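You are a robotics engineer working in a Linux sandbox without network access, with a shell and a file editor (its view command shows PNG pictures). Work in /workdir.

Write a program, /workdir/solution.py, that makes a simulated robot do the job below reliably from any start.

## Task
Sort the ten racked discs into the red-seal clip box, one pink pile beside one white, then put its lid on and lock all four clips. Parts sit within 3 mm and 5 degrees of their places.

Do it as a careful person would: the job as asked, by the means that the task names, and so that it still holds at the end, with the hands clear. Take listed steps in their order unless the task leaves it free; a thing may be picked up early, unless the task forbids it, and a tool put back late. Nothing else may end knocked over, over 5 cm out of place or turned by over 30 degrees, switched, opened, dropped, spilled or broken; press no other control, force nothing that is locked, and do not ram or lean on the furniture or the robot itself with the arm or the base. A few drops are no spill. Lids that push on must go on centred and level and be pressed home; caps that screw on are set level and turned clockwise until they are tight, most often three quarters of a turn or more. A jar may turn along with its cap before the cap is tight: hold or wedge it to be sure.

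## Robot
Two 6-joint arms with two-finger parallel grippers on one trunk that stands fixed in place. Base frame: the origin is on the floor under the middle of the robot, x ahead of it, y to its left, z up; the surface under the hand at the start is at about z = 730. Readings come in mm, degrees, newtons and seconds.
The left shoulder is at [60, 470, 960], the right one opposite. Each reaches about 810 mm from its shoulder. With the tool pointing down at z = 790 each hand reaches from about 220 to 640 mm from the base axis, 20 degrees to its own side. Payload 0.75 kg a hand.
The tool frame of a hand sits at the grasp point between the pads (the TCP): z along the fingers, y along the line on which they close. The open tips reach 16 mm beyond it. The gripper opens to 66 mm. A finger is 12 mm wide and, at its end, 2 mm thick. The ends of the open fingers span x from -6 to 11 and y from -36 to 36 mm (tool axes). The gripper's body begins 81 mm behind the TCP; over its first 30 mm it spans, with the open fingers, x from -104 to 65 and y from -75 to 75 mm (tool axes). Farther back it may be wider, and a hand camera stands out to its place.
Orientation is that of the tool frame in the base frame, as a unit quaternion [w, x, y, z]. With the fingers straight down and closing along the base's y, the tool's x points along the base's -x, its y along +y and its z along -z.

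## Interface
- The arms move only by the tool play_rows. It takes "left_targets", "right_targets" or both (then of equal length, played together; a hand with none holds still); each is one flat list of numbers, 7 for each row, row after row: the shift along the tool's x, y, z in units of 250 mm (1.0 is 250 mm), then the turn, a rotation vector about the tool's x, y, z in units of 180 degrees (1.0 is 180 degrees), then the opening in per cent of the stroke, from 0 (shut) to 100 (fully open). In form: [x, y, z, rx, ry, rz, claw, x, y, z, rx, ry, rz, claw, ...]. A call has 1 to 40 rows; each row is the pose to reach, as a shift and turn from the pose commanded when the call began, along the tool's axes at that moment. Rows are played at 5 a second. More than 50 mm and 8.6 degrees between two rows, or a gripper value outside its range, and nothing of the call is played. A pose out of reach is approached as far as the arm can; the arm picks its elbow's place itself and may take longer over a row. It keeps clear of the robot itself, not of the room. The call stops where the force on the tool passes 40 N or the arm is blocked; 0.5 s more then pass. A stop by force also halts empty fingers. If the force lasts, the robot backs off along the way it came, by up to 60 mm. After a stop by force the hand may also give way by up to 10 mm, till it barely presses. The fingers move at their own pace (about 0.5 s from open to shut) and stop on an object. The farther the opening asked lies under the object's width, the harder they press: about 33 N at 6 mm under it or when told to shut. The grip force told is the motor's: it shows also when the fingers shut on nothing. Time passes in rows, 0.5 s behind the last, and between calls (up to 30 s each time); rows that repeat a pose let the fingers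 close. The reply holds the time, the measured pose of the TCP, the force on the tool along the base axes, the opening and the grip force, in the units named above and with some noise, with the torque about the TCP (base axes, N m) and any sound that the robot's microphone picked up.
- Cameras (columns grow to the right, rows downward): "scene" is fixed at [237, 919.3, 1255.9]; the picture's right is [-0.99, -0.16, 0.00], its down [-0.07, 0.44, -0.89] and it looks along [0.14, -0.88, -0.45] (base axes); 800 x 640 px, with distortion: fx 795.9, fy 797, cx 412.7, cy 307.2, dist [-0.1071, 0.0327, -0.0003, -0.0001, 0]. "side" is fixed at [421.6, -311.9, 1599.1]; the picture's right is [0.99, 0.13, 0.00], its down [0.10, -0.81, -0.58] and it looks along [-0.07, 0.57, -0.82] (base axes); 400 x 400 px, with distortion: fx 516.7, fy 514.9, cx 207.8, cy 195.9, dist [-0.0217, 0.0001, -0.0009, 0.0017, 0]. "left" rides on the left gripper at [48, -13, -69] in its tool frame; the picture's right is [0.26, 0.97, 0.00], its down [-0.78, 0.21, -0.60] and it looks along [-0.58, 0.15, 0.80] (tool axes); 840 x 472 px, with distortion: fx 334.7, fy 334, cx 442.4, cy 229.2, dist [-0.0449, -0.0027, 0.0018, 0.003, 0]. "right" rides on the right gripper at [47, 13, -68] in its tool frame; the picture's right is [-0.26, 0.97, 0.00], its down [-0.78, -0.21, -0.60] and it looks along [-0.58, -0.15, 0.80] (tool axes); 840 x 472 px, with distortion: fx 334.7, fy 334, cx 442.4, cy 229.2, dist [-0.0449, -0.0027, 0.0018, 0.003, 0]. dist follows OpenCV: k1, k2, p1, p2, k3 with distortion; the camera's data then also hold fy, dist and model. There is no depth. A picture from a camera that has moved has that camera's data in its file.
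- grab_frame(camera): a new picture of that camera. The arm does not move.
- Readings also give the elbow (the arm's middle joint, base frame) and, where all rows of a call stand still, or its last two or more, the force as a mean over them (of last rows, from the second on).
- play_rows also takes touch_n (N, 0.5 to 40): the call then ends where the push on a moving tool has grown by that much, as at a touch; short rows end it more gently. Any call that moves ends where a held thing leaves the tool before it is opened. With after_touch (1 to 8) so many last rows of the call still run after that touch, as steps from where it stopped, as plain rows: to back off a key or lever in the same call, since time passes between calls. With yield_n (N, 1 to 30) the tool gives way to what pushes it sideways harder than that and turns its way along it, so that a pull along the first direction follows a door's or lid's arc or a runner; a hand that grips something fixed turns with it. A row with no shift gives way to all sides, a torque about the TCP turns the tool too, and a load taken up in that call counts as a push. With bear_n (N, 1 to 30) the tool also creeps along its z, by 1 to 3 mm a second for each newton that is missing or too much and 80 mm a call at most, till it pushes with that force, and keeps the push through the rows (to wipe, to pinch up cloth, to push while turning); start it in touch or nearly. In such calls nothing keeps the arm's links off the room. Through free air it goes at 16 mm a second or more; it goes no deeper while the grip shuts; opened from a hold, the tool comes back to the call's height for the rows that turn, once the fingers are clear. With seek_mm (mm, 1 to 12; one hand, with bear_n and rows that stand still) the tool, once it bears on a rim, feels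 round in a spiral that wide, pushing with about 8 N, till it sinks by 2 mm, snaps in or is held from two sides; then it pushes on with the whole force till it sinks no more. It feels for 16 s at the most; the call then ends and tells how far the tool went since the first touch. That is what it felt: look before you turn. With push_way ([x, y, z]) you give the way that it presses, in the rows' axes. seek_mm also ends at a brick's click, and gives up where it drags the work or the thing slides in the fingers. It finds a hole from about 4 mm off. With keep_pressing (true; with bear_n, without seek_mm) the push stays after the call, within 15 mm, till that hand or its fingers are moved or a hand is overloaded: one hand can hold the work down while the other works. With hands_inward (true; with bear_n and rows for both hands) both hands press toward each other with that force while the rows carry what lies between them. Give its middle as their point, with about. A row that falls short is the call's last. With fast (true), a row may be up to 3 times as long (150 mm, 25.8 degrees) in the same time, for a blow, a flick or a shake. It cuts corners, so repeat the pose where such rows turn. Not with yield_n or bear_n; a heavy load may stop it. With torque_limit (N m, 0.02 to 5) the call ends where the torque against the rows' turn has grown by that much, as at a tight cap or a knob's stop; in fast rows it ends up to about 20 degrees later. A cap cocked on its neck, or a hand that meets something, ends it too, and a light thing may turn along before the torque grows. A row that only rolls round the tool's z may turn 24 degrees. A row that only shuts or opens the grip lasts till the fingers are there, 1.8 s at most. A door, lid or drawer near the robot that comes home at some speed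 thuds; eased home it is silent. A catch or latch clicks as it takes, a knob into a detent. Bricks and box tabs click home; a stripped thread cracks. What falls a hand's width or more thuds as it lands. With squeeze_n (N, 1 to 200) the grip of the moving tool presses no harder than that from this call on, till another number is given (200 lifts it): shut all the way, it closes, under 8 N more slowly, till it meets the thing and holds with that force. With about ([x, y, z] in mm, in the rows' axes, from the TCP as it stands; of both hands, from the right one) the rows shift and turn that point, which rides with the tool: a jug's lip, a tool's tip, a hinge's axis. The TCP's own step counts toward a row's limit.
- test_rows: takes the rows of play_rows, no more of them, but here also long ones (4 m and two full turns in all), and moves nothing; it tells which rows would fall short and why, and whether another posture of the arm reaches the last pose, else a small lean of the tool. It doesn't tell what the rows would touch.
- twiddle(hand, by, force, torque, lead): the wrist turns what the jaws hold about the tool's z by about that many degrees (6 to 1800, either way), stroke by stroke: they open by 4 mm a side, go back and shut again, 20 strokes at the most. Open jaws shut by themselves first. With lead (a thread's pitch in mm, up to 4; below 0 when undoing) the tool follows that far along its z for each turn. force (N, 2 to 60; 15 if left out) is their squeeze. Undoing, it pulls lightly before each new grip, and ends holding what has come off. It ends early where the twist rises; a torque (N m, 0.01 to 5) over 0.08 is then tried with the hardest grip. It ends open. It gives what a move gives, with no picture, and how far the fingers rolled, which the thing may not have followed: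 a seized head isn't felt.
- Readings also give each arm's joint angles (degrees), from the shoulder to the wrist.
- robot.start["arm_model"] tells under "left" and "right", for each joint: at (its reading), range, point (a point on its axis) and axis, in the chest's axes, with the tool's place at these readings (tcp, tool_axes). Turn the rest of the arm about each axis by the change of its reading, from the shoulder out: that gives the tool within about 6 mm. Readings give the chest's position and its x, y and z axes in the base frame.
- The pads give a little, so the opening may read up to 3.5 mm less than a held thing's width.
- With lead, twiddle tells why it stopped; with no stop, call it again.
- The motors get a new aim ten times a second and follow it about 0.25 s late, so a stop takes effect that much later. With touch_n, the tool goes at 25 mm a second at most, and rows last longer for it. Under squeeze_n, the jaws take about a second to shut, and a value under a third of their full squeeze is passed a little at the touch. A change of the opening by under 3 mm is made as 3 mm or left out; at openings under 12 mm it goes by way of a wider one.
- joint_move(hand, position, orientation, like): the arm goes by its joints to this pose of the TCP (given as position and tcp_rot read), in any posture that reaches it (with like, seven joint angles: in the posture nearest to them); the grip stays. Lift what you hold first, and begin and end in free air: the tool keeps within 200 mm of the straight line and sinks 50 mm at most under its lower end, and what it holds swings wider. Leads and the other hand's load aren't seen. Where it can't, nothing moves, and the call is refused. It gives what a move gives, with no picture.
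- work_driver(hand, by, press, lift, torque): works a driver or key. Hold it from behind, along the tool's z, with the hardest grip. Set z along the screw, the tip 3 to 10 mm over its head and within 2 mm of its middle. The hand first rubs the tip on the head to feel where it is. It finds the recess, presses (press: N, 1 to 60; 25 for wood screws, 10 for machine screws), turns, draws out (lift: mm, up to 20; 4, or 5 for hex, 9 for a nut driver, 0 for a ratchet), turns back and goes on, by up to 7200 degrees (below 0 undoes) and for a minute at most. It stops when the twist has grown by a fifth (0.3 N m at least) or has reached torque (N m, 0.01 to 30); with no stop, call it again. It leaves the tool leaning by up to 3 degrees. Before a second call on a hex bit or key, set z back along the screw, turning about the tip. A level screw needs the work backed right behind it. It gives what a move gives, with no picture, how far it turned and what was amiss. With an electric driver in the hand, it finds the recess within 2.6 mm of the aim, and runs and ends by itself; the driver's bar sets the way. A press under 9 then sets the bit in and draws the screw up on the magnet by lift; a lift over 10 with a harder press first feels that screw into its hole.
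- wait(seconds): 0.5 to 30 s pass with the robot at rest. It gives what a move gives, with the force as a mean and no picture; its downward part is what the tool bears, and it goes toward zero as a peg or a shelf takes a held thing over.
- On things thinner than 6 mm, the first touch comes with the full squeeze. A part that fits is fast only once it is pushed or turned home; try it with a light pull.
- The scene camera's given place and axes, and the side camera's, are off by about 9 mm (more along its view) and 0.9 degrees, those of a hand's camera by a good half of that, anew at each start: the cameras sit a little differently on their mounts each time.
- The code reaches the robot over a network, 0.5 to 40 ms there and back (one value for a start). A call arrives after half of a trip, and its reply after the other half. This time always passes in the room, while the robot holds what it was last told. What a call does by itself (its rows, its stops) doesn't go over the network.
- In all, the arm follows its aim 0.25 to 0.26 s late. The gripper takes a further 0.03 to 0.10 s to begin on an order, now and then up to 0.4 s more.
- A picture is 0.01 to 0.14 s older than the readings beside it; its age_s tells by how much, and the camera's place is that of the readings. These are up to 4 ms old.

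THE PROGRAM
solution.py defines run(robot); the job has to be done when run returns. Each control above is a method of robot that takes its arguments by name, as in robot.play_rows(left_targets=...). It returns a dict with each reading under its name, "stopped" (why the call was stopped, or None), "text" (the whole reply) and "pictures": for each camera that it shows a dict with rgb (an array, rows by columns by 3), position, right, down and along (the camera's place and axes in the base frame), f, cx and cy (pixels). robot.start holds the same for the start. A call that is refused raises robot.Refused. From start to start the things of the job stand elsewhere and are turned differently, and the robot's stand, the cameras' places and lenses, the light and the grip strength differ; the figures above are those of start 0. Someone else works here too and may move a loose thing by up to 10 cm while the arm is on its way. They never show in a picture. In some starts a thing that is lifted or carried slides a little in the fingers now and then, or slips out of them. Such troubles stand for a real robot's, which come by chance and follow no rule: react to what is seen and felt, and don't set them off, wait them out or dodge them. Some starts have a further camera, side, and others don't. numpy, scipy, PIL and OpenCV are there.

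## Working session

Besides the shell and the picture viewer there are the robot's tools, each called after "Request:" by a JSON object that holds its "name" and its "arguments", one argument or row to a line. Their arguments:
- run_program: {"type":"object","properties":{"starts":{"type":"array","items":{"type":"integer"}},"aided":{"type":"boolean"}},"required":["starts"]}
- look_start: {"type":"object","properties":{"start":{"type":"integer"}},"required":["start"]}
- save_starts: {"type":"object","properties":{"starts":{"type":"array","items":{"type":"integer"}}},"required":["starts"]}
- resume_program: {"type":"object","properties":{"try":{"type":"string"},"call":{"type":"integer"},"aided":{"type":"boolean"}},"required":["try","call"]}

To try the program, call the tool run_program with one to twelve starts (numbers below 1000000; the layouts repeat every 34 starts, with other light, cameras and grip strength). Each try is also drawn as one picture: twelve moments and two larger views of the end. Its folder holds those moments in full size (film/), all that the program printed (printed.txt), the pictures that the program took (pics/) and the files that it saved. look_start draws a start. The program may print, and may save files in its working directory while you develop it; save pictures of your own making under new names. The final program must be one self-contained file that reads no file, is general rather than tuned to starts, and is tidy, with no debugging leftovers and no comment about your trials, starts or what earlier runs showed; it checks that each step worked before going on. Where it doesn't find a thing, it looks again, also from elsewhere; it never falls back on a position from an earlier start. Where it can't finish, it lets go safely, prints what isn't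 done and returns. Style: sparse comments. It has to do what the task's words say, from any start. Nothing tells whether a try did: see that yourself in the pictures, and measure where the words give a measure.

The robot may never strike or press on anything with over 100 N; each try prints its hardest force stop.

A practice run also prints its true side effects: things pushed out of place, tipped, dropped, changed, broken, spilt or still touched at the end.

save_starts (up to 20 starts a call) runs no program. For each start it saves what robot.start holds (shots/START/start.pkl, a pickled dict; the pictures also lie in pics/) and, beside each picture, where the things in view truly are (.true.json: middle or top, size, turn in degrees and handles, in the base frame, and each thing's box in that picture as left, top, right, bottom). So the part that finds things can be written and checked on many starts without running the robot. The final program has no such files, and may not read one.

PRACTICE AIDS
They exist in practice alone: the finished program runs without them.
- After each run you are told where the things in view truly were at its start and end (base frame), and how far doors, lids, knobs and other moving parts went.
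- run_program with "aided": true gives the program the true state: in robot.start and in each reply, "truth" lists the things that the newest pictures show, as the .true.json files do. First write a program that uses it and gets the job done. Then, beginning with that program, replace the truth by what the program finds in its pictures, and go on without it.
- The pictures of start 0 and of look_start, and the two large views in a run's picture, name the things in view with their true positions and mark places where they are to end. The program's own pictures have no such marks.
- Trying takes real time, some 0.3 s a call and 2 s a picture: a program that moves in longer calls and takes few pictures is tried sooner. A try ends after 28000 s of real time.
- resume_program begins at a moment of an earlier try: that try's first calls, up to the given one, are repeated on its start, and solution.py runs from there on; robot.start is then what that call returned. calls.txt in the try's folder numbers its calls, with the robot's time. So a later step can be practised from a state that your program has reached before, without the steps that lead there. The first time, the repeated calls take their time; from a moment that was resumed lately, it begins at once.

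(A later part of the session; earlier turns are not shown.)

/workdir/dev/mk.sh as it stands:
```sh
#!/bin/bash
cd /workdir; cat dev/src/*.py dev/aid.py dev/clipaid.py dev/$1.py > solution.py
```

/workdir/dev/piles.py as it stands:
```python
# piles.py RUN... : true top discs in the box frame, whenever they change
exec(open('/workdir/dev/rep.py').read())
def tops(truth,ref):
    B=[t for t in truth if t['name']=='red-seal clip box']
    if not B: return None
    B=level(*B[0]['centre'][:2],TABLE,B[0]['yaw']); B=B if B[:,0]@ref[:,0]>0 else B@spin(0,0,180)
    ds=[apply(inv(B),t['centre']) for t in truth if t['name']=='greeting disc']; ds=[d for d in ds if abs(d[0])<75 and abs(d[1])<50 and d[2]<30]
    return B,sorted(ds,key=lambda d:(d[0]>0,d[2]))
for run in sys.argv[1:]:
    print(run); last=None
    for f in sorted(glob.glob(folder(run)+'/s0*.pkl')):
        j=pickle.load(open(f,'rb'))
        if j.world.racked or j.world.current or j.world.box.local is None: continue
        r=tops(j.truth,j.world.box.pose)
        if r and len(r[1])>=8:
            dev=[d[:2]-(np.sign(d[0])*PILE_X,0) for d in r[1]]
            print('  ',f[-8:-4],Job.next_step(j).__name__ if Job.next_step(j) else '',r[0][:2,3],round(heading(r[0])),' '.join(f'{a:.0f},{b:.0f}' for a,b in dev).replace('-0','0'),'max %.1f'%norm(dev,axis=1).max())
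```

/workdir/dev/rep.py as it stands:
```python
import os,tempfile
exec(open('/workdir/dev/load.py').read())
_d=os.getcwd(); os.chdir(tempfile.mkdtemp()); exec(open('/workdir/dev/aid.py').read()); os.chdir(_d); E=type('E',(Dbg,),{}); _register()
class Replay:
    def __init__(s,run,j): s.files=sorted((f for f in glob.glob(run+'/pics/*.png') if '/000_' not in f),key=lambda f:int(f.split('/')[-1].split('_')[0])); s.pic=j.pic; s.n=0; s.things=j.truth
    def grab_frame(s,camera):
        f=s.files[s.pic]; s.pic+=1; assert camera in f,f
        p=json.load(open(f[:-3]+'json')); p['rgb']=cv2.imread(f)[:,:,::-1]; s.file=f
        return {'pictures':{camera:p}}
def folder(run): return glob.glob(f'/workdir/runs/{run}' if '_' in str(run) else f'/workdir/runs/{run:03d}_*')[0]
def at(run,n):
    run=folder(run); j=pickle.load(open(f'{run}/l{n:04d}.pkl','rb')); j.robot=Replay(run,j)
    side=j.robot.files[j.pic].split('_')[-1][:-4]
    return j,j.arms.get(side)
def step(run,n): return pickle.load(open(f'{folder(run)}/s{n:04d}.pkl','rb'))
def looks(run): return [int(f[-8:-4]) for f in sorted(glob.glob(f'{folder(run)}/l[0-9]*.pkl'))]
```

```bash
cd /workdir; for d in runs/112_*; do echo $d; grep "^J\|TROUBLE\|stopped" $d/log.txt | cut -c1-190 | sed 's/ t0//g;s/ a0//g;s/ -48.0 0.0//' | head -9; done
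```

```text
runs/112_start157
J real l 3 -48 0 90 0 | SQ o51.3 g14 f21 z-1,-17 d1 a1 s0.6 | ROLL o50.9 g1 f19 z-1,-3 d1 a1 s1.7 | OFF o50.2 g0 f8 z35,32 d1 s1.4
J real l 1 -48 0 -90 0 | SQ o50.6 g11 f25 z-1,-18 d1 s0.0 | ROLL o50.0 g1 f15 z-1,-3 d0 s1.0 | OFF o49.7 g0 f9 z37,35 d1 s1.4
J real r 0 -48 0 90 -10 | SQ o50.6 g10 f21 z-1,-17 d0 a1 s0.8 | ROLL o49.1 g0 f15 z-1,-3 d1 s2.2 | OFF o49.0 g0 f8 z34,31 d1 a1 s1.6
J real l 2 -48.0 -7.0 90.0 -40.0 | SQ o51.7 g14 f23 z1,-17 d1 s1.0 | ROLL o51.3 g2 f17 z2,-2 d0 s1.0 | OFF o50.9 g0 f14 z44,40
J locked l 1 -48 0 -90 0 | SQ o50.6 g11 f23 z-1,-16 | ROLL o49.3 g0 f17 z-1,-3 d1 s1.0 | OFF o49.1 g0 f8 z33,32 d2 s1.0
J locked l 3 -48 0 90 0 | SQ o51.1 g14 f23 z-1,-16 d0 s1.0 | ROLL o50.6 g1 f19 z-1,-3 d0 s0.0 | OFF o50.2 g0 f7 z34,31 d1 s0.0
J locked l 1 -48 0 -90 0 | SQ o51.7 g13 f23 z-1,-17 d1 s1.0 | ROLL o51.1 g1 f15 z-1,-3 d0 s1.0 | OFF o50.8 g0 f7 z35,33 d2 s1.0
J locked l 1 -48 0 -90 0 | SQ o50.8 g12 f23 z-1,-17 d1 s0.0 | ROLL o49.5 g0 f17 z-1,-3 d1 s1.4 | OFF o49.3 g0 f8 z37,35 d2 s1.0
runs/112_start164
J real r 3 -48 0 90 0 | SQ o49.4 g12 f25 z-2,-19 d1 s1.0 | ROLL o48.6 g1 f18 z-2,-4 d2 s1.0 | OFF o48.4 g0 f18 z37,35 d0 s1.4
J real l 1 -48 0 -90 0 | SQ o50.2 g12 f21 z-2,-17 d1 s1.4 | ROLL o49.9 g1 f16 z-1,-4 d1 s1.4 | OFF o49.4 g0 f20 z39,36 d1 s1.0
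J real l 0 -48 0 90 20 | SQ o51.0 g14 f24 z-0,-16 d0 s1.0 | ROLL o50.2 g1 f17 z0,-2 d2 a1 s2.0 | OFF o49.9 g0 f7 z32,29 d3 s1.4
J real l 2 -48.0 7.0 90.0 10.0 | SQ o49.9 g11 f23 z-1,-16 d1 s0.0 | ROLL o49.1 g1 f18 z-1,-2 d0 s0.0 | OFF o48.9 g0 f9 z35,33 d1 s1.4
J locked r 3 -48 0 90 0 | SQ o49.4 g9 f23 z-2,-17 d0 s0.0 | ROLL o48.6 g1 f17 z-2,-4 d1 s1.4 | OFF o48.1 g0 f17 z37,35 d1 s1.0
J locked l 1 -48 0 -90 0 | SQ o49.7 g10 f20 z-1,-16 d1 s1.0 | ROLL o49.1 g1 f15 z-1,-3 d0 s1.0 | OFF o48.6 g0 f20 z38,37 d1 s1.0
J locked l 1 -48 0 -90 0 | SQ o48.9 g7 f22 z-1,-16 d2 s1.0 | ROLL o48.4 g1 f17 z-1,-4 d1 s1.0 | OFF o48.1 g0 f20 z37,35 d2 s1.4
J locked l 0 -48 0 -90 -20 | SQ o51.5 g14 f23 z-0,-16 d1 s1.4 | ROLL o50.7 g1 f21 z0,-3 d2 s2.0 | OFF o50.4 g0 f7 z34,30 d2 s1.4
runs/112_start170
J real l 2 -48 0 90 0 | SQ o49.7 g14 f21 z-2,-17 d0 s1.0 | ROLL o48.4 g0 f17 z-1,-3 d0 s1.0 | OFF o48.2 g0 f7 z36,34 d1 s1.4
J real l 0 -48 0 -90 0 | SQ o50.0 g15 f21 z-2,-17 d1 s1.0 | ROLL o49.1 g0 f18 z-1,-3 d0 s1.0 | OFF o49.0 g0 f7 z36,34 d1 s1.0
J real l 3 -48 0 -90 0 | SQ o51.1 g19 f22 z-2,-17 d1 s0.0 | ROLL o50.2 g0 f20 z-1,-3 d0 s0.0 | OFF o50.2 g0 f7 z36,33 d1 s0.0
J real l 1 -48 0 90 0 | SQ o49.7 g13 f22 z-1,-17 d1 s0.0 | ROLL o49.1 g1 f13 z-1,-3 d1 s0.0 | OFF o48.8 g0 f12 z41,39 d1 s1.4
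J locked l 3 -48 0 -90 0 | SQ o51.5 g19 f21 z-2,-17 d0 s1.0 | ROLL o50.6 g0 f19 z-1,-3 d0 s1.0 | OFF o50.6 g0 f8 z35,32 d0 s0.0
J locked l 0 -48 0 -90 0 | SQ o50.6 g15 f23 z-2,-17 d1 s0.0 | ROLL o49.7 g1 f18 z-1,-4 d0 s0.0 | OFF o49.5 g0 f8 z36,34 d1 s1.0
J locked l 2 -48 0 90 0 | SQ o49.5 g13 f24 z-2,-17 d1 a1 s1.5 | ROLL o48.8 g0 f17 z-2,-4 d1 s0.0 | OFF o48.4 g0 f7 z36,33 d3 a1 s0.7
J locked l 0 -48 0 -90 0 | SQ o49.7 g16 f22 z-2,-17 d1 s0.0 | ROLL o48.8 g1 f17 z-1,-3 d0 s1.0 | OFF o48.8 g0 f7 z36,34 d1 a1 s0.8
runs/112_start175
J real l 2 -48 0 90 0 | SQ o50.6 g16 f22 z-2,-17 d1 s1.0 | ROLL o49.8 g1 f18 z-2,-4 d0 s0.0 | OFF o49.6 g0 f7 z34,32 d1 s1.0
J real l 0 -48 0 -90 0 | SQ o51.0 g19 f20 z-2,-17 d1 s1.0 | ROLL o49.8 g1 f14 z-1,-3 d0 s2.2 | OFF o49.7 g0 f7 z37,35 d1 a1 s0.6
J real l 3 -48 0 -90 0 | SQ o51.7 g19 f20 z-1,-17 d0 s1.4 | ROLL o51.1 g1 f17 z-2,-4 d1 s1.4 | OFF o50.8 g0 f8 z36,33 d0 s0.0
   #219 play_rows stopped in row 11 (left hand): the force on the tool passed its limit at 196 N (the readings are from after the stop); the commanded pose is now the measured one ['heard: c
J real l 1 -48 0 -90 0 | SQ o51.6 g0 f9 z-10,-23 d91 a27 t75 s13.4 | ROLL o51.6 g0 f9 z-9,-23 d0 t75 s0.0 | OFF o51.6 g0 f11 z47,31 d0 t75 s0.0
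TROUBLE the lid is not where it was
TROUBLE not everything was found on the table
TROUBLE the lid is not where it was
TROUBLE not everything was found on the table
runs/112_start180
J real l 1 -48 0 90 0 | SQ o51.8 g14 f23 z-2,-17 d0 s1.0 | ROLL o51.4 g1 f18 z-1,-3 d2 s1.0 | OFF o51.1 g0 f7 z36,33 d0 s1.0
J real l 3 -48 0 -90 0 | SQ o51.1 g14 f23 z-1,-17 d1 s1.4 | ROLL o50.3 g1 f15 z-1,-3 d1 s1.0 | OFF o50.3 g0 f8 z37,35 d2 s1.0
J real l 2 -48 0 -90 0 | SQ o51.8 g13 f22 z-2,-18 d1 a1 s1.6 | ROLL o51.1 g2 f17 z-2,-4 d1 s1.0 | OFF o50.7 g0 f7 z36,34 d1 s0.0
J real l 0 -48 0 90 0 | SQ o48.1 g9 f24 z-2,-18 d1 a1 s1.6 | ROLL o47.4 g1 f15 z-1,-3 d0 s0.0 | OFF o46.6 g0 f8 z39,38 d2 s1.0
J locked l 1 -48 0 90 0 | SQ o52.5 g22 f22 z-2,-18 d1 s1.4 | ROLL o51.1 g0 f17 z-1,-3 d3 s2.0 | OFF o50.7 g0 f8 z38,35 d1 s1.4
J locked l 3 -48 0 -90 0 | SQ o51.1 g12 f19 z-2,-17 d1 s1.0 | ROLL o50.3 g0 f17 z-1,-3 d0 s0.0 | OFF o50.3 g0 f8 z39,38 d1 s0.0
J locked l 3 -48 0 -90 0 | SQ o51.1 g12 f22 z-1,-17 d1 s0.0 | ROLL o50.3 g0 f17 z-1,-3 d0 s1.0 | OFF o50.0 g0 f7 z37,36 d1 s0.0
J locked l 3 -48 0 -90 0 | SQ o52.5 g22 f21 z-2,-18 d1 s0.0 | ROLL o51.8 g1 f15 z-1,-3 d1 s1.0 | OFF o51.4 g0 f8 z37,35 d1 s1.0
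runs/112_start185
J real l 1 -48 0 90 0 | SQ o51.4 g16 f23 z-2,-18 d1 s1.0 | ROLL o51.0 g2 f19 z-2,-4 d2 s2.0 | OFF o50.6 g0 f8 z37,35 d1 s1.0
J real l 2 -48 0 -90 0 | SQ o50.2 g11 f21 z-2,-17 d1 s0.0 | ROLL o49.4 g0 f18 z-1,-3 d1 s1.4 | OFF o49.4 g0 f6 z37,35 d1 s1.0
J real l 3 -48 0 -90 0 | SQ o52.1 g16 f22 z-2,-18 d1 s1.4 | ROLL o51.6 g1 f13 z-1,-4 d3 s2.0 | OFF o51.2 g0 f8 z38,36 d1 s1.0
J real l 0 -48 0 90 0 | SQ o49.7 g10 f22 z-2,-17 d1 s0.0 | ROLL o48.9 g1 f14 z-1,-3 d2 s1.0 | OFF o48.8 g0 f9 z39,37 d1 s1.0
J locked l 1 -48 0 90 0 | SQ o51.9 g16 f24 z-2,-17 d1 s1.0 | ROLL o51.1 g1 f20 z-2,-4 d2 s1.4 | OFF o50.7 g0 f8 z35,33 d1 s0.0
J locked l 2 -48 0 -90 0 | SQ o50.4 g14 f21 z-2,-18 d0 s1.0 | ROLL o49.3 g0 f19 z-2,-4 d2 s0.0 | OFF o49.1 g0 f8 z37,34 d1 s1.0
J locked l 3 -48 0 -90 0 | SQ o50.6 g14 f21 z-1,-17 d1 s1.0 | ROLL o50.1 g0 f12 z-1,-3 d1 s2.0 | OFF o49.7 g0 f9 z38,36 d0 s1.0
J locked l 3 -48 0 -90 0 | SQ o50.4 g11 f24 z-2,-17 d2 s1.0 | ROLL o49.4 g1 f13 z-1,-3 d1 s0.0 | OFF o49.0 g0 f8 z41,39 d1 s0.0
```

```bash
cd /workdir; sed -n 12,28p dev/p12.py | cut -c1-240; grep -h "^J" runs/109_*/log.txt | head -3; for d in runs/109_*; do echo $d $(grep -c "^J" $d/log.txt); awk '/^J/{s=substr($NF,2)+0; if(s>2.9)print} /stopped/{print substr($0,1,110)}' $d/log.txt | head -14; done; grep "#219" runs/112_start175/log.txt | cut -c200-900
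```

```text
    def posed(j,k,plan,V):
        along,lean,yaw,inner,depth=V
        grip,width=straddle(k,(min(9,inner+61),-depth),inner,plan[1]+along,plan[2],plan[3]+lean)
        tip=shift(*apply(spin(0,0,90*k),(HINGE[k%2]+inner,plan[1]+along,0)))
        return j.world.lid.pose@tip@spin(0,0,yaw)@inv(tip)@grip,width
    def cycle(j,arm,k,plan,V):
        G,width=j.posed(k,plan,V)
        ramp=[(0,10),(0,8),(0,6),(0,4.5),(0,3),(0,1.5),(0,0),(.6,0),(1.2,0),(1.8,0),(2.5,0),(3.5,0)]
        seq=[(16,0),(7,0)]+ramp+ramp[-2:0:-1]+ramp+[(10,0),(24,0)]
        j.push(arm,[arm.bearing(up(h)@G,-f*Z) for h,f in seq],[width]*len(seq))
def probe(robot):
    j=P(Proxy(robot)); w=j.world; res={}
    def go(f):
        try: f()
        except Trouble as e: log('TROUBLE',e); j.withdraw()
    for _ in range(30):
        if sum(j.counts.values())>=2: break
J (0,0,0,-48,18) l 3 -48 0 -90 0 g0 d0 a0 s1.0
J (15,0,0,-48,18) l 3 -48 0 -90 0 g0 d1 a0 s1.4
J (0,10,0,-48,18) l 3 -48 0 -90 0 g0 d1 a0 s1.0
runs/109_start156 140
J (0,0,0,-28,18) l 3 -48 0 -90 0 g0 d7 a1 s4.6
J (0,0,0,-28,18) l 3 -48 0 -90 0 g0 d8 a2 s3.0
J (15,-10,5,-48,18) l 1 -48 0 90 0 g0 d11 a1 s5.6
runs/109_start157 144
J (0,0,0,-28,18) l 3 -48 0 -90 0 g0 d8 a1 s4.5
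J (0,0,0,-28,18) l 3 -48 0 90 0 g0 d6 a1 s3.8
J (15,0,0,-48,18) l 1 -48 0 -90 0 g0 d3 a6 s6.5
J (0,0,8,-48,18) l 3 -48 0 90 0 g0 d8 a0 s3.2
J (15,-10,5,-48,18) l 3 -48 0 90 0 g0 d7 a0 s3.2
J (0,0,0,-28,18) l 1 -48 0 -90 0 g0 d6 a10 s3.5
J (0,0,0,-28,18) l 1 -48 0 -90 0 g0 d3 a0 s3.0
J (15,-10,5,-48,18) l 1 -48 0 -90 0 g0 d5 a7 s3.9
runs/109_start161 121
J (15,-10,5,-48,18) l 3 -48 0 -90 0 g0 d11 a9 s5.0
J (0,0,8,-48,18) l 3 -48 0 -90 0 g0 d6 a10 s14.5
J (15,0,0,-48,18) l 3 -48 0 -90 0 g0 d6 a9 s5.6
J (0,0,0,-28,18) l 2 -48 0 -90 0 g0 d8 a0 s3.6
J (0,0,0,-48,18) l 2 -48 0 -90 0 g0 d8 a1 s3.7
J (15,0,0,-48,18) l 2 -48 0 -90 0 g0 d9 a2 s3.9
J (0,0,8,-48,18) l 2 -48 0 -90 0 g0 d9 a0 s4.2
J (0,0,0,-28,18) l 2 -48 0 -90 0 g0 d8 a1 s3.7
   #713 play_rows stopped in row 5 (left hand): the force on the tool passed its limit at 40 N (the readings a
TROUBLE the left arm did not get there (stopped in row 5 (left hand): the force on the tool passed its limit a
J (15,-10,5,-48,18) l 2 -48 0 -90 0 g0 d10 a1 s4.2
J (0,0,8,-48,18) l 2 -48 0 -90 0 g0 d10 a0 s4.5
J (15,0,0,-48,18) l 2 -48 0 -90 0 g0 d9 a1 s3.0
J (0,10,0,-48,18) l 2 -48 0 -90 0 g0 d13 a5 s4.5
runs/109_start164 134
runs/109_start170 143
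J (0,0,0,-28,18) l 3 -48 0 -90 0 g0 d7 a1 s4.2
runs/109_start175 84
J (0,0,0,-28,18) l 3 -48 0 -90 0 g0 d9 a1 s4.9
J (0,10,0,-48,18) r 2 -48 0 -90 0 g0 d15 a17 s5.8
J (0,0,0,-28,18) l 0 -48 0 -90 0 g0 d10 a10 s10.2
   #320 play_rows stopped in row 12 (left hand): the force on the tool passed its limit at 40 N (the readings 
TROUBLE the left arm did not get there (stopped in row 12 (left hand): the force on the tool passed its limit 
J (0,0,8,-48,18) l 3 -48 0 -90 0 g0 d55 a65 s15.0
J (0,0,0,-28,18) l 0 -48 0 -90 0 g0 d19 a15 s9.0
J (15,-10,5,-48,18) l 0 -48 0 -90 0 g0 d55 a90 s8.1
J (15,-10,5,-48,18) l 1 -48 0 -90 0 g0 d7 a15 s7.8
J (15,-10,5,-48,18) l 1 -48 0 -90 0 g0 d17 a3 s14.3
J (0,0,0,-28,18) l 1 -48 0 -90 0 g0 d8 a0 s4.1
   #597 play_rows stopped in row 20 (left hand): the force on the tool passed its limit at 432 N (the readings
TROUBLE the left arm did not get there (stopped in row 20 (left hand): the force on the tool passed its limit 
tops so far: 1, the hardest at 196 N', 'stopped in row 11 (left hand): the force on the tool passed its limit at 196 N (the readings are from after the stop); the commanded pose is now the measured one']
```

```bash
cd /workdir; dev/mk.sh full; cat dev/sumr.py | head -30
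```

```text
# sumr.py RUN : one short block per start
exec(open('/workdir/dev/rep.py').read())
exec(open('/workdir/dev/piles.py').read().split('for run in')[0].split('\n',2)[2])
for d in sorted(glob.glob(f'/workdir/runs/{int(sys.argv[1]):03d}_*')):
    if sys.argv[2:] and d.split('start')[-1] not in sys.argv[2:]: continue
    L=open(d+'/log.txt').read().split('\n'); steps=[l for l in L if l.startswith('==')]
    print(d.split('/')[-1],'steps',len(steps),' '.join(steps[-1].split()[1:4]),'misfit',[l.split()[1] for l in L if 'misfit' in l][::1],'heard',re.findall(r"heard: ([a-z, ]+)",' '.join(L)))
    n=''
    for l in L:
        if l.startswith('=='): n=' '.join(l.split()[1:3])
        if 'TROUBLE' in l or 'Error' in l: print('    ',n,l[:110])
    o=[]; last=None
    for f in sorted(glob.glob(d+'/s0*.pkl')):
        j=pickle.load(open(f,'rb'))
        if j.world.racked or j.world.current or j.world.box.local is None: continue
        r=tops(j.truth,j.world.box.pose)
        if r and len(r[1])>=8:
            dev=[p[:2]-(np.sign(p[0])*PILE_X,0) for p in r[1]]; mv='' if last is None else '(%.0fmm %.0fd)'%gap(last,r[0]); last=r[0]
            o.append(f'{Job.next_step(j).__name__[:6] if Job.next_step(j) else ""}{mv}:{norm(dev,axis=1).max():.1f}')
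            if len(o)==1: first=dev
    if o: print('    ',' '.join(o)); [print('      ',' '.join(f'{a:.0f},{b:.0f}' for a,b in x).replace('-0','0')) for x in (first,dev)]
```

Request:
{"name": "run_program", "arguments": {
  "starts": [178,179,181,182,175,161,186,187,189,191],
  "aided": true
}}

```text
start 178: the program ran to its end; ended at 759 s after 621 calls; force stops 0; side effects: none; picture: runs/113_start178/film.png
truly, at the start (base frame, mm): red-seal clip box middle [321.0, 18.0, 760.0], turned -43.0 degrees; greeting disc middle [241.0, 186.0, 775.0], turned -80.0 degrees; greeting disc middle [276.0, 193.0, 775.0], turned -80.0 degrees; greeting disc middle [312.0, 199.0, 775.0], turned -80.0 degrees; greeting disc middle [347.0, 206.0, 775.0], turned -80.0 degrees; greeting disc middle [383.0, 212.0, 775.0], turned -80.0 degrees; greeting disc middle [303.0, -140.0, 775.0], turned -113.0 degrees; greeting disc middle [336.0, -154.0, 775.0], turned -113.0 degrees; greeting disc middle [369.0, -168.0, 775.0], turned -113.0 degrees; greeting disc middle [402.0, -182.0, 775.0], turned -113.0 degrees; greeting disc middle [435.0, -197.0, 775.0], turned -113.0 degrees; red-seal lid middle [507.0, 30.0, 776.0], turned -94.0 degrees; red lid four-dot clip middle [442.0, 35.0, 780.0], turned to 0.0 degrees (shut 90.0, open 0.0); disc rack middle [312.0, 199.0, 744.0], turned -80.0 degrees; red lid three-dot clip middle [514.0, 122.0, 780.0], turned to 0.0 degrees (shut 90.0, open 0.0); lid block middle [507.0, 30.0, 752.0], turned -94.0 degrees
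truly, at the end (base frame, mm): red-seal clip box middle [315.0, 20.0, 760.0], turned -47.0 degrees; greeting disc middle [296.0, 49.0, 736.0], turned -127.0 degrees; greeting disc middle [345.0, -1.0, 733.0], turned -141.0 degrees; greeting disc middle [296.0, 49.0, 733.0], turned -127.0 degrees; greeting disc middle [296.0, 49.0, 734.0], turned -126.0 degrees; greeting disc middle [345.0, 0.0, 735.0], turned -140.0 degrees; greeting disc middle [344.0, -2.0, 738.0], turned -142.0 degrees; greeting disc middle [296.0, 46.0, 741.0], turned -127.0 degrees; greeting disc middle [346.0, -1.0, 736.0], turned -145.0 degrees; greeting disc middle [296.0, 48.0, 738.0], turned -127.0 degrees; greeting disc middle [295.0, 48.0, 739.0], turned -127.0 degrees; red-seal lid middle [315.0, 21.0, 792.0], turned -47.0 degrees; disc rack middle [313.0, 200.0, 744.0], turned -80.0 degrees
truly, parts that move: red lid four-dot clip turns from 90 (shut) to 0 (open) degrees: 0 at the start, 0 to 90 on the way, 90 at the end; red lid three-dot clip turns from 90 (shut) to 0 (open) degrees: 0 at the start, 0 to 90 on the way, 90 at the end; red lid one-dot clip turns from 90 (shut) to 0 (open) degrees: 0 at the start, 0 to 90 on the way, 90 at the end; red lid two-dot clip turns from 90 (shut) to 0 (open) degrees: 0 at the start, 0 to 90 on the way, 90 at the end

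start 179: the program ran to its end; ended at 575 s after 464 calls; force stops 0; side effects: none; picture: runs/113_start179/film.png
truly, at the start (base frame, mm): red-seal clip box middle [338.0, 102.0, 760.0], turned -42.0 degrees; greeting disc middle [340.0, 297.0, 775.0], turned -67.0 degrees; greeting disc middle [373.0, 311.0, 775.0], turned -67.0 degrees; greeting disc middle [406.0, 325.0, 775.0], turned -67.0 degrees; greeting disc middle [440.0, 339.0, 775.0], turned -67.0 degrees; greeting disc middle [473.0, 353.0, 775.0], turned -67.0 degrees; greeting disc middle [228.0, -94.0, 775.0], turned -99.0 degrees; greeting disc middle [263.0, -100.0, 775.0], turned -99.0 degrees; greeting disc middle [299.0, -106.0, 775.0], turned -99.0 degrees; greeting disc middle [334.0, -112.0, 775.0], turned -99.0 degrees; greeting disc middle [370.0, -118.0, 775.0], turned -99.0 degrees; red-seal lid middle [493.0, 10.0, 776.0], turned -111.0 degrees; red lid one-dot clip middle [460.0, -76.0, 780.0], turned to 0.0 degrees (shut 90.0, open 0.0); disc rack middle [299.0, -106.0, 744.0], turned -99.0 degrees; red lid four-dot clip middle [433.0, 33.0, 780.0], turned to 0.0 degrees (shut 90.0, open 0.0); lid block middle [493.0, 10.0, 752.0], turned -111.0 degrees
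truly, at the end (base frame, mm): red-seal clip box middle [341.0, 99.0, 760.0], turned -42.0 degrees; greeting disc middle [314.0, 123.0, 735.0], turned -124.0 degrees; greeting disc middle [367.0, 76.0, 733.0], turned -140.0 degrees; greeting disc middle [314.0, 124.0, 733.0], turned -124.0 degrees; greeting disc middle [315.0, 123.0, 736.0], turned -124.0 degrees; greeting disc middle [367.0, 76.0, 735.0], turned -142.0 degrees; greeting disc middle [369.0, 76.0, 737.0], turned -122.0 degrees; greeting disc middle [314.0, 122.0, 737.0], turned -147.0 degrees; greeting disc middle [368.0, 76.0, 736.0], turned -120.0 degrees; greeting disc middle [315.0, 125.0, 739.0], turned -154.0 degrees; greeting disc middle [361.0, -116.0, 775.0], turned -99.0 degrees; red-seal lid middle [493.0, 10.0, 776.0], turned -111.0 degrees; red lid one-dot clip middle [460.0, -76.0, 780.0], turned to 0.0 degrees (shut 90.0, open 0.0); disc rack middle [291.0, -105.0, 744.0], turned -99.0 degrees; red lid four-dot clip middle [433.0, 33.0, 780.0], turned to 0.0 degrees (shut 90.0, open 0.0); lid block middle [493.0, 10.0, 752.0], turned -111.0 degrees
truly, parts that move: red lid one-dot clip turns from 90 (shut) to 0 (open) degrees: 0 at the start, 0 to 0 on the way, 0 at the end; red lid four-dot clip turns from 90 (shut) to 0 (open) degrees: 0 at the start, 0 to 0 on the way, 0 at the end; red lid three-dot clip turns from 90 (shut) to 0 (open) degrees: 0 at the start, 0 to 0 on the way, 0 at the end
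Trying again: the disc was lost from sight
Trying again: the fingers came up empty
Trying again: the fingers came up empty
Trying again: the disc was lost from sight
Trying again: the fingers came up empty
Trying again: the fingers came up empty

start 181: the program ran to its end; ended at 767 s after 608 calls; force stops 0; side effects: none; picture: runs/113_start181/film.png
truly, at the start (base frame, mm): red-seal clip box middle [365.0, 33.0, 760.0], turned 25.0 degrees; greeting disc middle [292.0, 302.0, 775.0], turned -111.0 degrees; greeting disc middle [325.0, 289.0, 775.0], turned -111.0 degrees; greeting disc middle [359.0, 276.0, 775.0], turned -111.0 degrees; greeting disc middle [392.0, 263.0, 775.0], turned -111.0 degrees; greeting disc middle [426.0, 250.0, 775.0], turned -111.0 degrees; greeting disc middle [434.0, -159.0, 775.0], turned -88.0 degrees; greeting disc middle [470.0, -157.0, 775.0], turned -88.0 degrees; greeting disc middle [506.0, -156.0, 775.0], turned -88.0 degrees; greeting disc middle [542.0, -154.0, 775.0], turned -88.0 degrees; greeting disc middle [578.0, -153.0, 775.0], turned -88.0 degrees; red-seal lid middle [542.0, 19.0, 776.0], turned -93.0 degrees; red lid four-dot clip middle [477.0, 22.0, 780.0], turned to 0.0 degrees (shut 90.0, open 0.0); red lid one-dot clip middle [537.0, -73.0, 780.0], turned to 0.0 degrees (shut 90.0, open 0.0); disc rack middle [506.0, -156.0, 744.0], turned -88.0 degrees; disc rack middle [359.0, 276.0, 744.0], turned -111.0 degrees
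truly, at the end (base frame, mm): red-seal clip box middle [365.0, -13.0, 760.0], turned 28.0 degrees; greeting disc middle [395.0, 6.0, 736.0], turned -72.0 degrees; greeting disc middle [333.0, -26.0, 735.0], turned -56.0 degrees; greeting disc middle [396.0, 4.0, 733.0], turned -70.0 degrees; greeting disc middle [395.0, 6.0, 734.0], turned -72.0 degrees; greeting disc middle [331.0, -25.0, 733.0], turned -55.0 degrees; greeting disc middle [332.0, -26.0, 737.0], turned 109.0 degrees; greeting disc middle [395.0, 7.0, 739.0], turned -75.0 degrees; greeting disc middle [332.0, -26.0, 736.0], turned -56.0 degrees; greeting disc middle [396.0, 5.0, 737.0], turned -73.0 degrees; greeting disc middle [395.0, 7.0, 740.0], turned 123.0 degrees; red-seal lid middle [365.0, -13.0, 792.0], turned -153.0 degrees; disc rack middle [360.0, 277.0, 744.0], turned -110.0 degrees
truly, parts that move: red lid four-dot clip turns from 90 (shut) to 0 (open) degrees: 0 at the start, 0 to 90 on the way, 90 at the end; red lid one-dot clip turns from 90 (shut) to 0 (open) degrees: 0 at the start, 0 to 90 on the way, 90 at the end; red lid three-dot clip turns from 90 (shut) to 0 (open) degrees: 0 at the start, 0 to 90 on the way, 90 at the end; red lid two-dot clip turns from 90 (shut) to 0 (open) degrees: 0 at the start, 0 to 90 on the way, 90 at the end
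Trying again: the lid has moved

start 182: the program ran to its end; ended at 788 s after 608 calls; force stops 0; side effects: none; picture: runs/113_start182/film.png
truly, at the start (base frame, mm): red-seal clip box middle [377.0, 76.0, 760.0], turned 5.0 degrees; greeting disc middle [323.0, 302.0, 775.0], turned -103.0 degrees; greeting disc middle [358.0, 294.0, 775.0], turned -103.0 degrees; greeting disc middle [393.0, 286.0, 775.0], turned -103.0 degrees; greeting disc middle [428.0, 277.0, 775.0], turned -103.0 degrees; greeting disc middle [463.0, 269.0, 775.0], turned -103.0 degrees; greeting disc middle [320.0, -77.0, 775.0], turned -90.0 degrees; greeting disc middle [356.0, -77.0, 775.0], turned -90.0 degrees; greeting disc middle [392.0, -76.0, 775.0], turned -90.0 degrees; greeting disc middle [428.0, -76.0, 775.0], turned -90.0 degrees; greeting disc middle [464.0, -76.0, 775.0], turned -90.0 degrees; red-seal lid middle [562.0, 95.0, 776.0], turned -76.0 degrees; disc rack middle [392.0, -76.0, 744.0], turned -90.0 degrees; red lid four-dot clip middle [499.0, 79.0, 780.0], turned to 0.0 degrees (shut 90.0, open 0.0); red lid one-dot clip middle [584.0, 6.0, 780.0], turned to 0.0 degrees (shut 90.0, open 0.0); disc rack middle [393.0, 286.0, 744.0], turned -103.0 degrees
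truly, at the end (base frame, mm): red-seal clip box middle [347.0, 90.0, 760.0], turned 17.0 degrees; greeting disc middle [377.0, 108.0, 736.0], turned -63.0 degrees; greeting disc middle [312.0, 83.0, 735.0], turned -70.0 degrees; greeting disc middle [377.0, 108.0, 733.0], turned -62.0 degrees; greeting disc middle [378.0, 108.0, 734.0], turned -64.0 degrees; greeting disc middle [312.0, 83.0, 733.0], turned -69.0 degrees; greeting disc middle [311.0, 83.0, 736.0], turned -86.0 degrees; greeting disc middle [378.0, 108.0, 739.0], turned -28.0 degrees; greeting disc middle [311.0, 83.0, 737.0], turned -87.0 degrees; greeting disc middle [377.0, 108.0, 737.0], turned -32.0 degrees; greeting disc middle [372.0, 105.0, 740.0], turned -33.0 degrees; red-seal lid middle [347.0, 90.0, 792.0], turned 18.0 degrees; disc rack middle [393.0, 286.0, 744.0], turned -103.0 degrees; red lid two-dot clip middle [330.0, 143.0, 785.0], turned to 90.0 degrees (shut 90.0, open 0.0)
truly, parts that move: red lid four-dot clip turns from 90 (shut) to 0 (open) degrees: 0 at the start, 0 to 90 on the way, 90 at the end; red lid one-dot clip turns from 90 (shut) to 0 (open) degrees: 0 at the start, 0 to 90 on the way, 90 at the end; red lid three-dot clip turns from 90 (shut) to 0 (open) degrees: 0 at the start, 0 to 90 on the way, 90 at the end; red lid two-dot clip turns from 90 (shut) to 0 (open) degrees: 0 at the start, 0 to 90 on the way, 90 at the end

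start 175: the program ran to its end; ended at 768 s after 607 calls; force stops 0; side effects: none; picture: runs/113_start175/film.png
truly, at the start (base frame, mm): red-seal clip box middle [328.0, 109.0, 760.0], turned -126.0 degrees; greeting disc middle [238.0, 319.0, 775.0], turned -83.0 degrees; greeting disc middle [274.0, 323.0, 775.0], turned -83.0 degrees; greeting disc middle [310.0, 328.0, 775.0], turned -83.0 degrees; greeting disc middle [345.0, 332.0, 775.0], turned -83.0 degrees; greeting disc middle [381.0, 337.0, 775.0], turned -83.0 degrees; greeting disc middle [268.0, -64.0, 775.0], turned -82.0 degrees; greeting disc middle [304.0, -60.0, 775.0], turned -82.0 degrees; greeting disc middle [339.0, -55.0, 775.0], turned -82.0 degrees; greeting disc middle [375.0, -50.0, 775.0], turned -82.0 degrees; greeting disc middle [411.0, -45.0, 775.0], turned -82.0 degrees; red-seal lid middle [499.0, 141.0, 776.0], turned -84.0 degrees; disc rack middle [339.0, -55.0, 744.0], turned -82.0 degrees; red lid one-dot clip middle [509.0, 49.0, 780.0], turned to 0.0 degrees (shut 90.0, open 0.0); red lid four-dot clip middle [435.0, 135.0, 780.0], turned to 0.0 degrees (shut 90.0, open 0.0); disc rack middle [310.0, 328.0, 744.0], turned -83.0 degrees
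truly, at the end (base frame, mm): red-seal clip box middle [327.0, 110.0, 760.0], turned -125.0 degrees; greeting disc middle [347.0, 140.0, 734.0], turned -44.0 degrees; greeting disc middle [305.0, 82.0, 735.0], turned -24.0 degrees; greeting disc middle [347.0, 140.0, 733.0], turned -46.0 degrees; greeting disc middle [347.0, 140.0, 736.0], turned -43.0 degrees; greeting disc middle [305.0, 82.0, 736.0], turned -27.0 degrees; greeting disc middle [306.0, 82.0, 737.0], turned -39.0 degrees; greeting disc middle [347.0, 140.0, 737.0], turned -34.0 degrees; greeting disc middle [306.0, 81.0, 733.0], turned -41.0 degrees; greeting disc middle [347.0, 140.0, 739.0], turned -23.0 degrees; greeting disc middle [346.0, 141.0, 740.0], turned -26.0 degrees; red-seal lid middle [327.0, 110.0, 792.0], turned -124.0 degrees; disc rack middle [306.0, 328.0, 744.0], turned -83.0 degrees; red lid three-dot clip middle [374.0, 179.0, 785.0], turned to 90.0 degrees (shut 90.0, open 0.0); red lid four-dot clip middle [281.0, 142.0, 785.0], turned to 90.0 degrees (shut 90.0, open 0.0)
truly, parts that move: red lid one-dot clip turns from 90 (shut) to 0 (open) degrees: 0 at the start, 0 to 90 on the way, 90 at the end; red lid four-dot clip turns from 90 (shut) to 0 (open) degrees: 0 at the start, 0 to 90 on the way, 90 at the end; red lid three-dot clip turns from 90 (shut) to 0 (open) degrees: 0 at the start, 0 to 90 on the way, 90 at the end; red lid two-dot clip turns from 90 (shut) to 0 (open) degrees: 0 at the start, 0 to 90 on the way, 90 at the end

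start 161: the program ran to its end; ended at 711 s after 567 calls; force stops 0; side effects: none; picture: runs/113_start161/film.png
truly, at the start (base frame, mm): red-seal clip box middle [325.0, 152.0, 760.0], turned 136.0 degrees; greeting disc middle [289.0, 365.0, 775.0], turned -83.0 degrees; greeting disc middle [325.0, 369.0, 775.0], turned -83.0 degrees; greeting disc middle [361.0, 374.0, 775.0], turned -83.0 degrees; greeting disc middle [396.0, 378.0, 775.0], turned -83.0 degrees; greeting disc middle [432.0, 382.0, 775.0], turned -83.0 degrees; greeting disc middle [259.0, -16.0, 775.0], turned -94.0 degrees; greeting disc middle [295.0, -18.0, 775.0], turned -94.0 degrees; greeting disc middle [331.0, -21.0, 775.0], turned -94.0 degrees; greeting disc middle [367.0, -24.0, 775.0], turned -94.0 degrees; greeting disc middle [403.0, -26.0, 775.0], turned -94.0 degrees; red-seal lid middle [503.0, 188.0, 776.0], turned -91.0 degrees; disc rack middle [361.0, 374.0, 744.0], turned -83.0 degrees; red lid three-dot clip middle [504.0, 280.0, 780.0], turned to 0.0 degrees (shut 90.0, open 0.0); disc rack middle [331.0, -21.0, 744.0], turned -94.0 degrees; red lid four-dot clip middle [438.0, 188.0, 780.0], turned to 0.0 degrees (shut 90.0, open 0.0)
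truly, at the end (base frame, mm): red-seal clip box middle [325.0, 150.0, 760.0], turned 135.0 degrees; greeting disc middle [300.0, 175.0, 734.0], turned -125.0 degrees; greeting disc middle [351.0, 125.0, 737.0], turned -142.0 degrees; greeting disc middle [300.0, 175.0, 733.0], turned -127.0 degrees; greeting disc middle [300.0, 175.0, 736.0], turned -127.0 degrees; greeting disc middle [350.0, 124.0, 736.0], turned -142.0 degrees; greeting disc middle [350.0, 124.0, 735.0], turned -142.0 degrees; greeting disc middle [300.0, 175.0, 739.0], turned -140.0 degrees; greeting disc middle [349.0, 125.0, 733.0], turned -142.0 degrees; greeting disc middle [300.0, 175.0, 737.0], turned -139.0 degrees; greeting disc middle [301.0, 175.0, 740.0], turned -148.0 degrees; red-seal lid middle [325.0, 150.0, 792.0], turned -45.0 degrees; disc rack middle [362.0, 372.0, 744.0], turned -83.0 degrees; red lid three-dot clip middle [267.0, 208.0, 785.0], turned to 90.0 degrees (shut 90.0, open 0.0); red lid two-dot clip middle [364.0, 189.0, 785.0], turned to 90.0 degrees (shut 90.0, open 0.0)
truly, parts that move: red lid three-dot clip turns from 90 (shut) to 0 (open) degrees: 0 at the start, 0 to 90 on the way, 90 at the end; red lid four-dot clip turns from 90 (shut) to 0 (open) degrees: 0 at the start, 0 to 90 on the way, 90 at the end; red lid one-dot clip turns from 90 (shut) to 0 (open) degrees: 0 at the start, 0 to 90 on the way, 90 at the end; red lid two-dot clip turns from 90 (shut) to 0 (open) degrees: 0 at the start, 0 to 90 on the way, 90 at the end

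start 186: the program ran to its end; ended at 827 s after 657 calls; force stops 0; side effects: none; picture: runs/113_start186/film.png
truly, at the start (base frame, mm): red-seal clip box middle [327.0, -34.0, 760.0], turned 20.0 degrees; greeting disc middle [244.0, 202.0, 775.0], turned -95.0 degrees; greeting disc middle [280.0, 199.0, 775.0], turned -95.0 degrees; greeting disc middle [316.0, 195.0, 775.0], turned -95.0 degrees; greeting disc middle [352.0, 192.0, 775.0], turned -95.0 degrees; greeting disc middle [387.0, 189.0, 775.0], turned -95.0 degrees; greeting disc middle [324.0, -233.0, 775.0], turned -87.0 degrees; greeting disc middle [360.0, -231.0, 775.0], turned -87.0 degrees; greeting disc middle [396.0, -229.0, 775.0], turned -87.0 degrees; greeting disc middle [432.0, -226.0, 775.0], turned -87.0 degrees; greeting disc middle [468.0, -224.0, 775.0], turned -87.0 degrees; red-seal lid middle [511.0, -45.0, 776.0], turned -103.0 degrees; disc rack middle [396.0, -229.0, 744.0], turned -87.0 degrees; red lid one-dot clip middle [490.0, -135.0, 780.0], turned to 0.0 degrees (shut 90.0, open 0.0); red lid four-dot clip middle [447.0, -31.0, 780.0], turned to 0.0 degrees (shut 90.0, open 0.0); disc rack middle [316.0, 195.0, 744.0], turned -95.0 degrees
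truly, at the end (base frame, mm): red-seal clip box middle [326.0, -38.0, 760.0], turned 21.0 degrees; greeting disc middle [358.0, -24.0, 734.0], turned -77.0 degrees; greeting disc middle [292.0, -50.0, 735.0], turned -61.0 degrees; greeting disc middle [358.0, -22.0, 733.0], turned -73.0 degrees; greeting disc middle [358.0, -23.0, 736.0], turned -77.0 degrees; greeting disc middle [292.0, -49.0, 733.0], turned -61.0 degrees; greeting disc middle [293.0, -50.0, 737.0], turned -60.0 degrees; greeting disc middle [359.0, -26.0, 740.0], turned -77.0 degrees; greeting disc middle [294.0, -50.0, 736.0], turned -60.0 degrees; greeting disc middle [358.0, -24.0, 739.0], turned -76.0 degrees; greeting disc middle [359.0, -23.0, 737.0], turned -78.0 degrees; red-seal lid middle [326.0, -38.0, 792.0], turned -159.0 degrees; disc rack middle [397.0, -229.0, 744.0], turned -87.0 degrees; disc rack middle [317.0, 196.0, 744.0], turned -94.0 degrees
truly, parts that move: red lid one-dot clip turns from 90 (shut) to 0 (open) degrees: 0 at the start, 0 to 90 on the way, 90 at the end; red lid four-dot clip turns from 90 (shut) to 0 (open) degrees: 0 at the start, 0 to 90 on the way, 90 at the end; red lid three-dot clip turns from 90 (shut) to 0 (open) degrees: 0 at the start, 0 to 90 on the way, 90 at the end; red lid two-dot clip turns from 90 (shut) to 0 (open) degrees: 0 at the start, 0 to 90 on the way, 90 at the end

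start 187: the program ran to its end; ended at 748 s after 591 calls; force stops 0; side effects: none; picture: runs/113_start187/film.png
truly, at the start (base frame, mm): red-seal clip box middle [358.0, 193.0, 760.0], turned -84.0 degrees; greeting disc middle [265.0, 352.0, 775.0], turned -75.0 degrees; greeting disc middle [300.0, 361.0, 775.0], turned -75.0 degrees; greeting disc middle [335.0, 371.0, 775.0], turned -75.0 degrees; greeting disc middle [370.0, 380.0, 775.0], turned -75.0 degrees; greeting disc middle [404.0, 389.0, 775.0], turned -75.0 degrees; greeting disc middle [261.0, 45.0, 775.0], turned -98.0 degrees; greeting disc middle [296.0, 40.0, 775.0], turned -98.0 degrees; greeting disc middle [332.0, 35.0, 775.0], turned -98.0 degrees; greeting disc middle [368.0, 30.0, 775.0], turned -98.0 degrees; greeting disc middle [403.0, 25.0, 775.0], turned -98.0 degrees; red-seal lid middle [493.0, 197.0, 776.0], turned -84.0 degrees; disc rack middle [332.0, 35.0, 744.0], turned -98.0 degrees; red lid four-dot clip middle [429.0, 191.0, 780.0], turned to 0.0 degrees (shut 90.0, open 0.0); red lid one-dot clip middle [503.0, 105.0, 780.0], turned to 0.0 degrees (shut 90.0, open 0.0); lid block middle [493.0, 197.0, 752.0], turned -84.0 degrees
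truly, at the end (base frame, mm): red-seal clip box middle [359.0, 194.0, 760.0], turned -109.0 degrees; greeting disc middle [377.0, 225.0, 734.0], turned -36.0 degrees; greeting disc middle [355.0, 158.0, 738.0], turned -4.0 degrees; greeting disc middle [378.0, 224.0, 733.0], turned -36.0 degrees; greeting disc middle [378.0, 224.0, 736.0], turned -35.0 degrees; greeting disc middle [355.0, 158.0, 736.0], turned -2.0 degrees; greeting disc middle [355.0, 158.0, 734.0], turned -7.0 degrees; greeting disc middle [378.0, 224.0, 739.0], turned -33.0 degrees; greeting disc middle [354.0, 158.0, 733.0], turned -5.0 degrees; greeting disc middle [377.0, 222.0, 737.0], turned -33.0 degrees; greeting disc middle [377.0, 223.0, 740.0], turned -36.0 degrees; red-seal lid middle [359.0, 194.0, 792.0], turned -110.0 degrees; disc rack middle [336.0, 371.0, 744.0], turned -75.0 degrees; red lid three-dot clip middle [387.0, 272.0, 785.0], turned to 90.0 degrees (shut 90.0, open 0.0); red lid four-dot clip middle [307.0, 213.0, 785.0], turned to 90.0 degrees (shut 90.0, open 0.0); red lid two-dot clip middle [411.0, 176.0, 785.0], turned to 90.0 degrees (shut 90.0, open 0.0)
truly, parts that move: red lid four-dot clip turns from 90 (shut) to 0 (open) degrees: 0 at the start, 0 to 90 on the way, 90 at the end; red lid one-dot clip turns from 90 (shut) to 0 (open) degrees: 0 at the start, 0 to 90 on the way, 90 at the end; red lid three-dot clip turns from 90 (shut) to 0 (open) degrees: 0 at the start, 0 to 90 on the way, 90 at the end; red lid two-dot clip turns from 90 (shut) to 0 (open) degrees: 0 at the start, 0 to 90 on the way, 90 at the end

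start 189: the program ran to its end; ended at 747 s after 591 calls; force stops 0; side effects: none; picture: runs/113_start189/film.png
truly, at the start (base frame, mm): red-seal clip box middle [318.0, 47.0, 760.0], turned -7.0 degrees; greeting disc middle [223.0, 238.0, 775.0], turned -91.0 degrees; greeting disc middle [259.0, 238.0, 775.0], turned -91.0 degrees; greeting disc middle [295.0, 237.0, 775.0], turned -91.0 degrees; greeting disc middle [331.0, 236.0, 775.0], turned -91.0 degrees; greeting disc middle [367.0, 235.0, 775.0], turned -91.0 degrees; greeting disc middle [389.0, -159.0, 775.0], turned -110.0 degrees; greeting disc middle [423.0, -171.0, 775.0], turned -110.0 degrees; greeting disc middle [457.0, -184.0, 775.0], turned -110.0 degrees; greeting disc middle [490.0, -196.0, 775.0], turned -110.0 degrees; greeting disc middle [524.0, -208.0, 775.0], turned -110.0 degrees; red-seal lid middle [494.0, 68.0, 776.0], turned -85.0 degrees; disc rack middle [457.0, -184.0, 744.0], turned -110.0 degrees; red lid one-dot clip middle [503.0, -24.0, 780.0], turned to 0.0 degrees (shut 90.0, open 0.0); red lid four-dot clip middle [429.0, 62.0, 780.0], turned to 0.0 degrees (shut 90.0, open 0.0); lid block middle [494.0, 68.0, 752.0], turned -85.0 degrees
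truly, at the end (base frame, mm): red-seal clip box middle [317.0, 50.0, 760.0], turned -7.0 degrees; greeting disc middle [282.0, 59.0, 739.0], turned -89.0 degrees; greeting disc middle [350.0, 47.0, 733.0], turned -103.0 degrees; greeting disc middle [282.0, 60.0, 733.0], turned -88.0 degrees; greeting disc middle [282.0, 60.0, 734.0], turned -88.0 degrees; greeting disc middle [350.0, 46.0, 735.0], turned -103.0 degrees; greeting disc middle [350.0, 46.0, 736.0], turned -103.0 degrees; greeting disc middle [282.0, 59.0, 736.0], turned -88.0 degrees; greeting disc middle [350.0, 46.0, 737.0], turned -110.0 degrees; greeting disc middle [282.0, 60.0, 737.0], turned -77.0 degrees; greeting disc middle [281.0, 56.0, 740.0], turned -72.0 degrees; red-seal lid middle [317.0, 50.0, 792.0], turned -6.0 degrees; disc rack middle [297.0, 237.0, 744.0], turned -91.0 degrees
truly, parts that move: red lid one-dot clip turns from 90 (shut) to 0 (open) degrees: 0 at the start, 0 to 90 on the way, 90 at the end; red lid four-dot clip turns from 90 (shut) to 0 (open) degrees: 0 at the start, 0 to 90 on the way, 90 at the end; red lid three-dot clip turns from 90 (shut) to 0 (open) degrees: 0 at the start, 0 to 90 on the way, 90 at the end; red lid two-dot clip turns from 90 (shut) to 0 (open) degrees: 0 at the start, 0 to 90 on the way, 90 at the end

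start 191: the program ran to its end; ended at 801 s after 619 calls; force stops 0; side effects: none; picture: runs/113_start191/film.png
truly, at the start (base frame, mm): red-seal clip box middle [311.0, 50.0, 760.0], turned 148.0 degrees; greeting disc middle [349.0, 252.0, 775.0], turned -111.0 degrees; greeting disc middle [382.0, 239.0, 775.0], turned -111.0 degrees; greeting disc middle [416.0, 226.0, 775.0], turned -111.0 degrees; greeting disc middle [449.0, 212.0, 775.0], turned -111.0 degrees; greeting disc middle [483.0, 199.0, 775.0], turned -111.0 degrees; greeting disc middle [339.0, -179.0, 775.0], turned -64.0 degrees; greeting disc middle [371.0, -163.0, 775.0], turned -64.0 degrees; greeting disc middle [404.0, -147.0, 775.0], turned -64.0 degrees; greeting disc middle [436.0, -131.0, 775.0], turned -64.0 degrees; greeting disc middle [468.0, -115.0, 775.0], turned -64.0 degrees; red-seal lid middle [489.0, 40.0, 776.0], turned -91.0 degrees; red lid three-dot clip middle [491.0, 133.0, 780.0], turned to 0.0 degrees (shut 90.0, open 0.0); disc rack middle [416.0, 226.0, 744.0], turned -111.0 degrees; red lid four-dot clip middle [424.0, 42.0, 780.0], turned to 0.0 degrees (shut 90.0, open 0.0); disc rack middle [404.0, -147.0, 744.0], turned -64.0 degrees
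truly, at the end (base frame, mm): red-seal clip box middle [306.0, 55.0, 760.0], turned 149.0 degrees; greeting disc middle [276.0, 74.0, 734.0], turned -114.0 degrees; greeting disc middle [337.0, 37.0, 734.0], turned -128.0 degrees; greeting disc middle [276.0, 74.0, 733.0], turned -112.0 degrees; greeting disc middle [275.0, 73.0, 736.0], turned -115.0 degrees; greeting disc middle [337.0, 37.0, 733.0], turned -129.0 degrees; greeting disc middle [337.0, 38.0, 738.0], turned -89.0 degrees; greeting disc middle [276.0, 74.0, 739.0], turned -153.0 degrees; greeting disc middle [336.0, 35.0, 736.0], turned -83.0 degrees; greeting disc middle [278.0, 73.0, 737.0], turned -154.0 degrees; greeting disc middle [275.0, 73.0, 740.0], turned -157.0 degrees; red-seal lid middle [306.0, 55.0, 792.0], turned 149.0 degrees
truly, parts that move: red lid three-dot clip turns from 90 (shut) to 0 (open) degrees: 0 at the start, 0 to 90 on the way, 90 at the end; red lid four-dot clip turns from 90 (shut) to 0 (open) degrees: 0 at the start, 0 to 90 on the way, 90 at the end; red lid one-dot clip turns from 90 (shut) to 0 (open) degrees: 0 at the start, 0 to 90 on the way, 90 at the end; red lid two-dot clip turns from 90 (shut) to 0 (open) degrees: 0 at the start, 0 to 90 on the way, 90 at the end
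```

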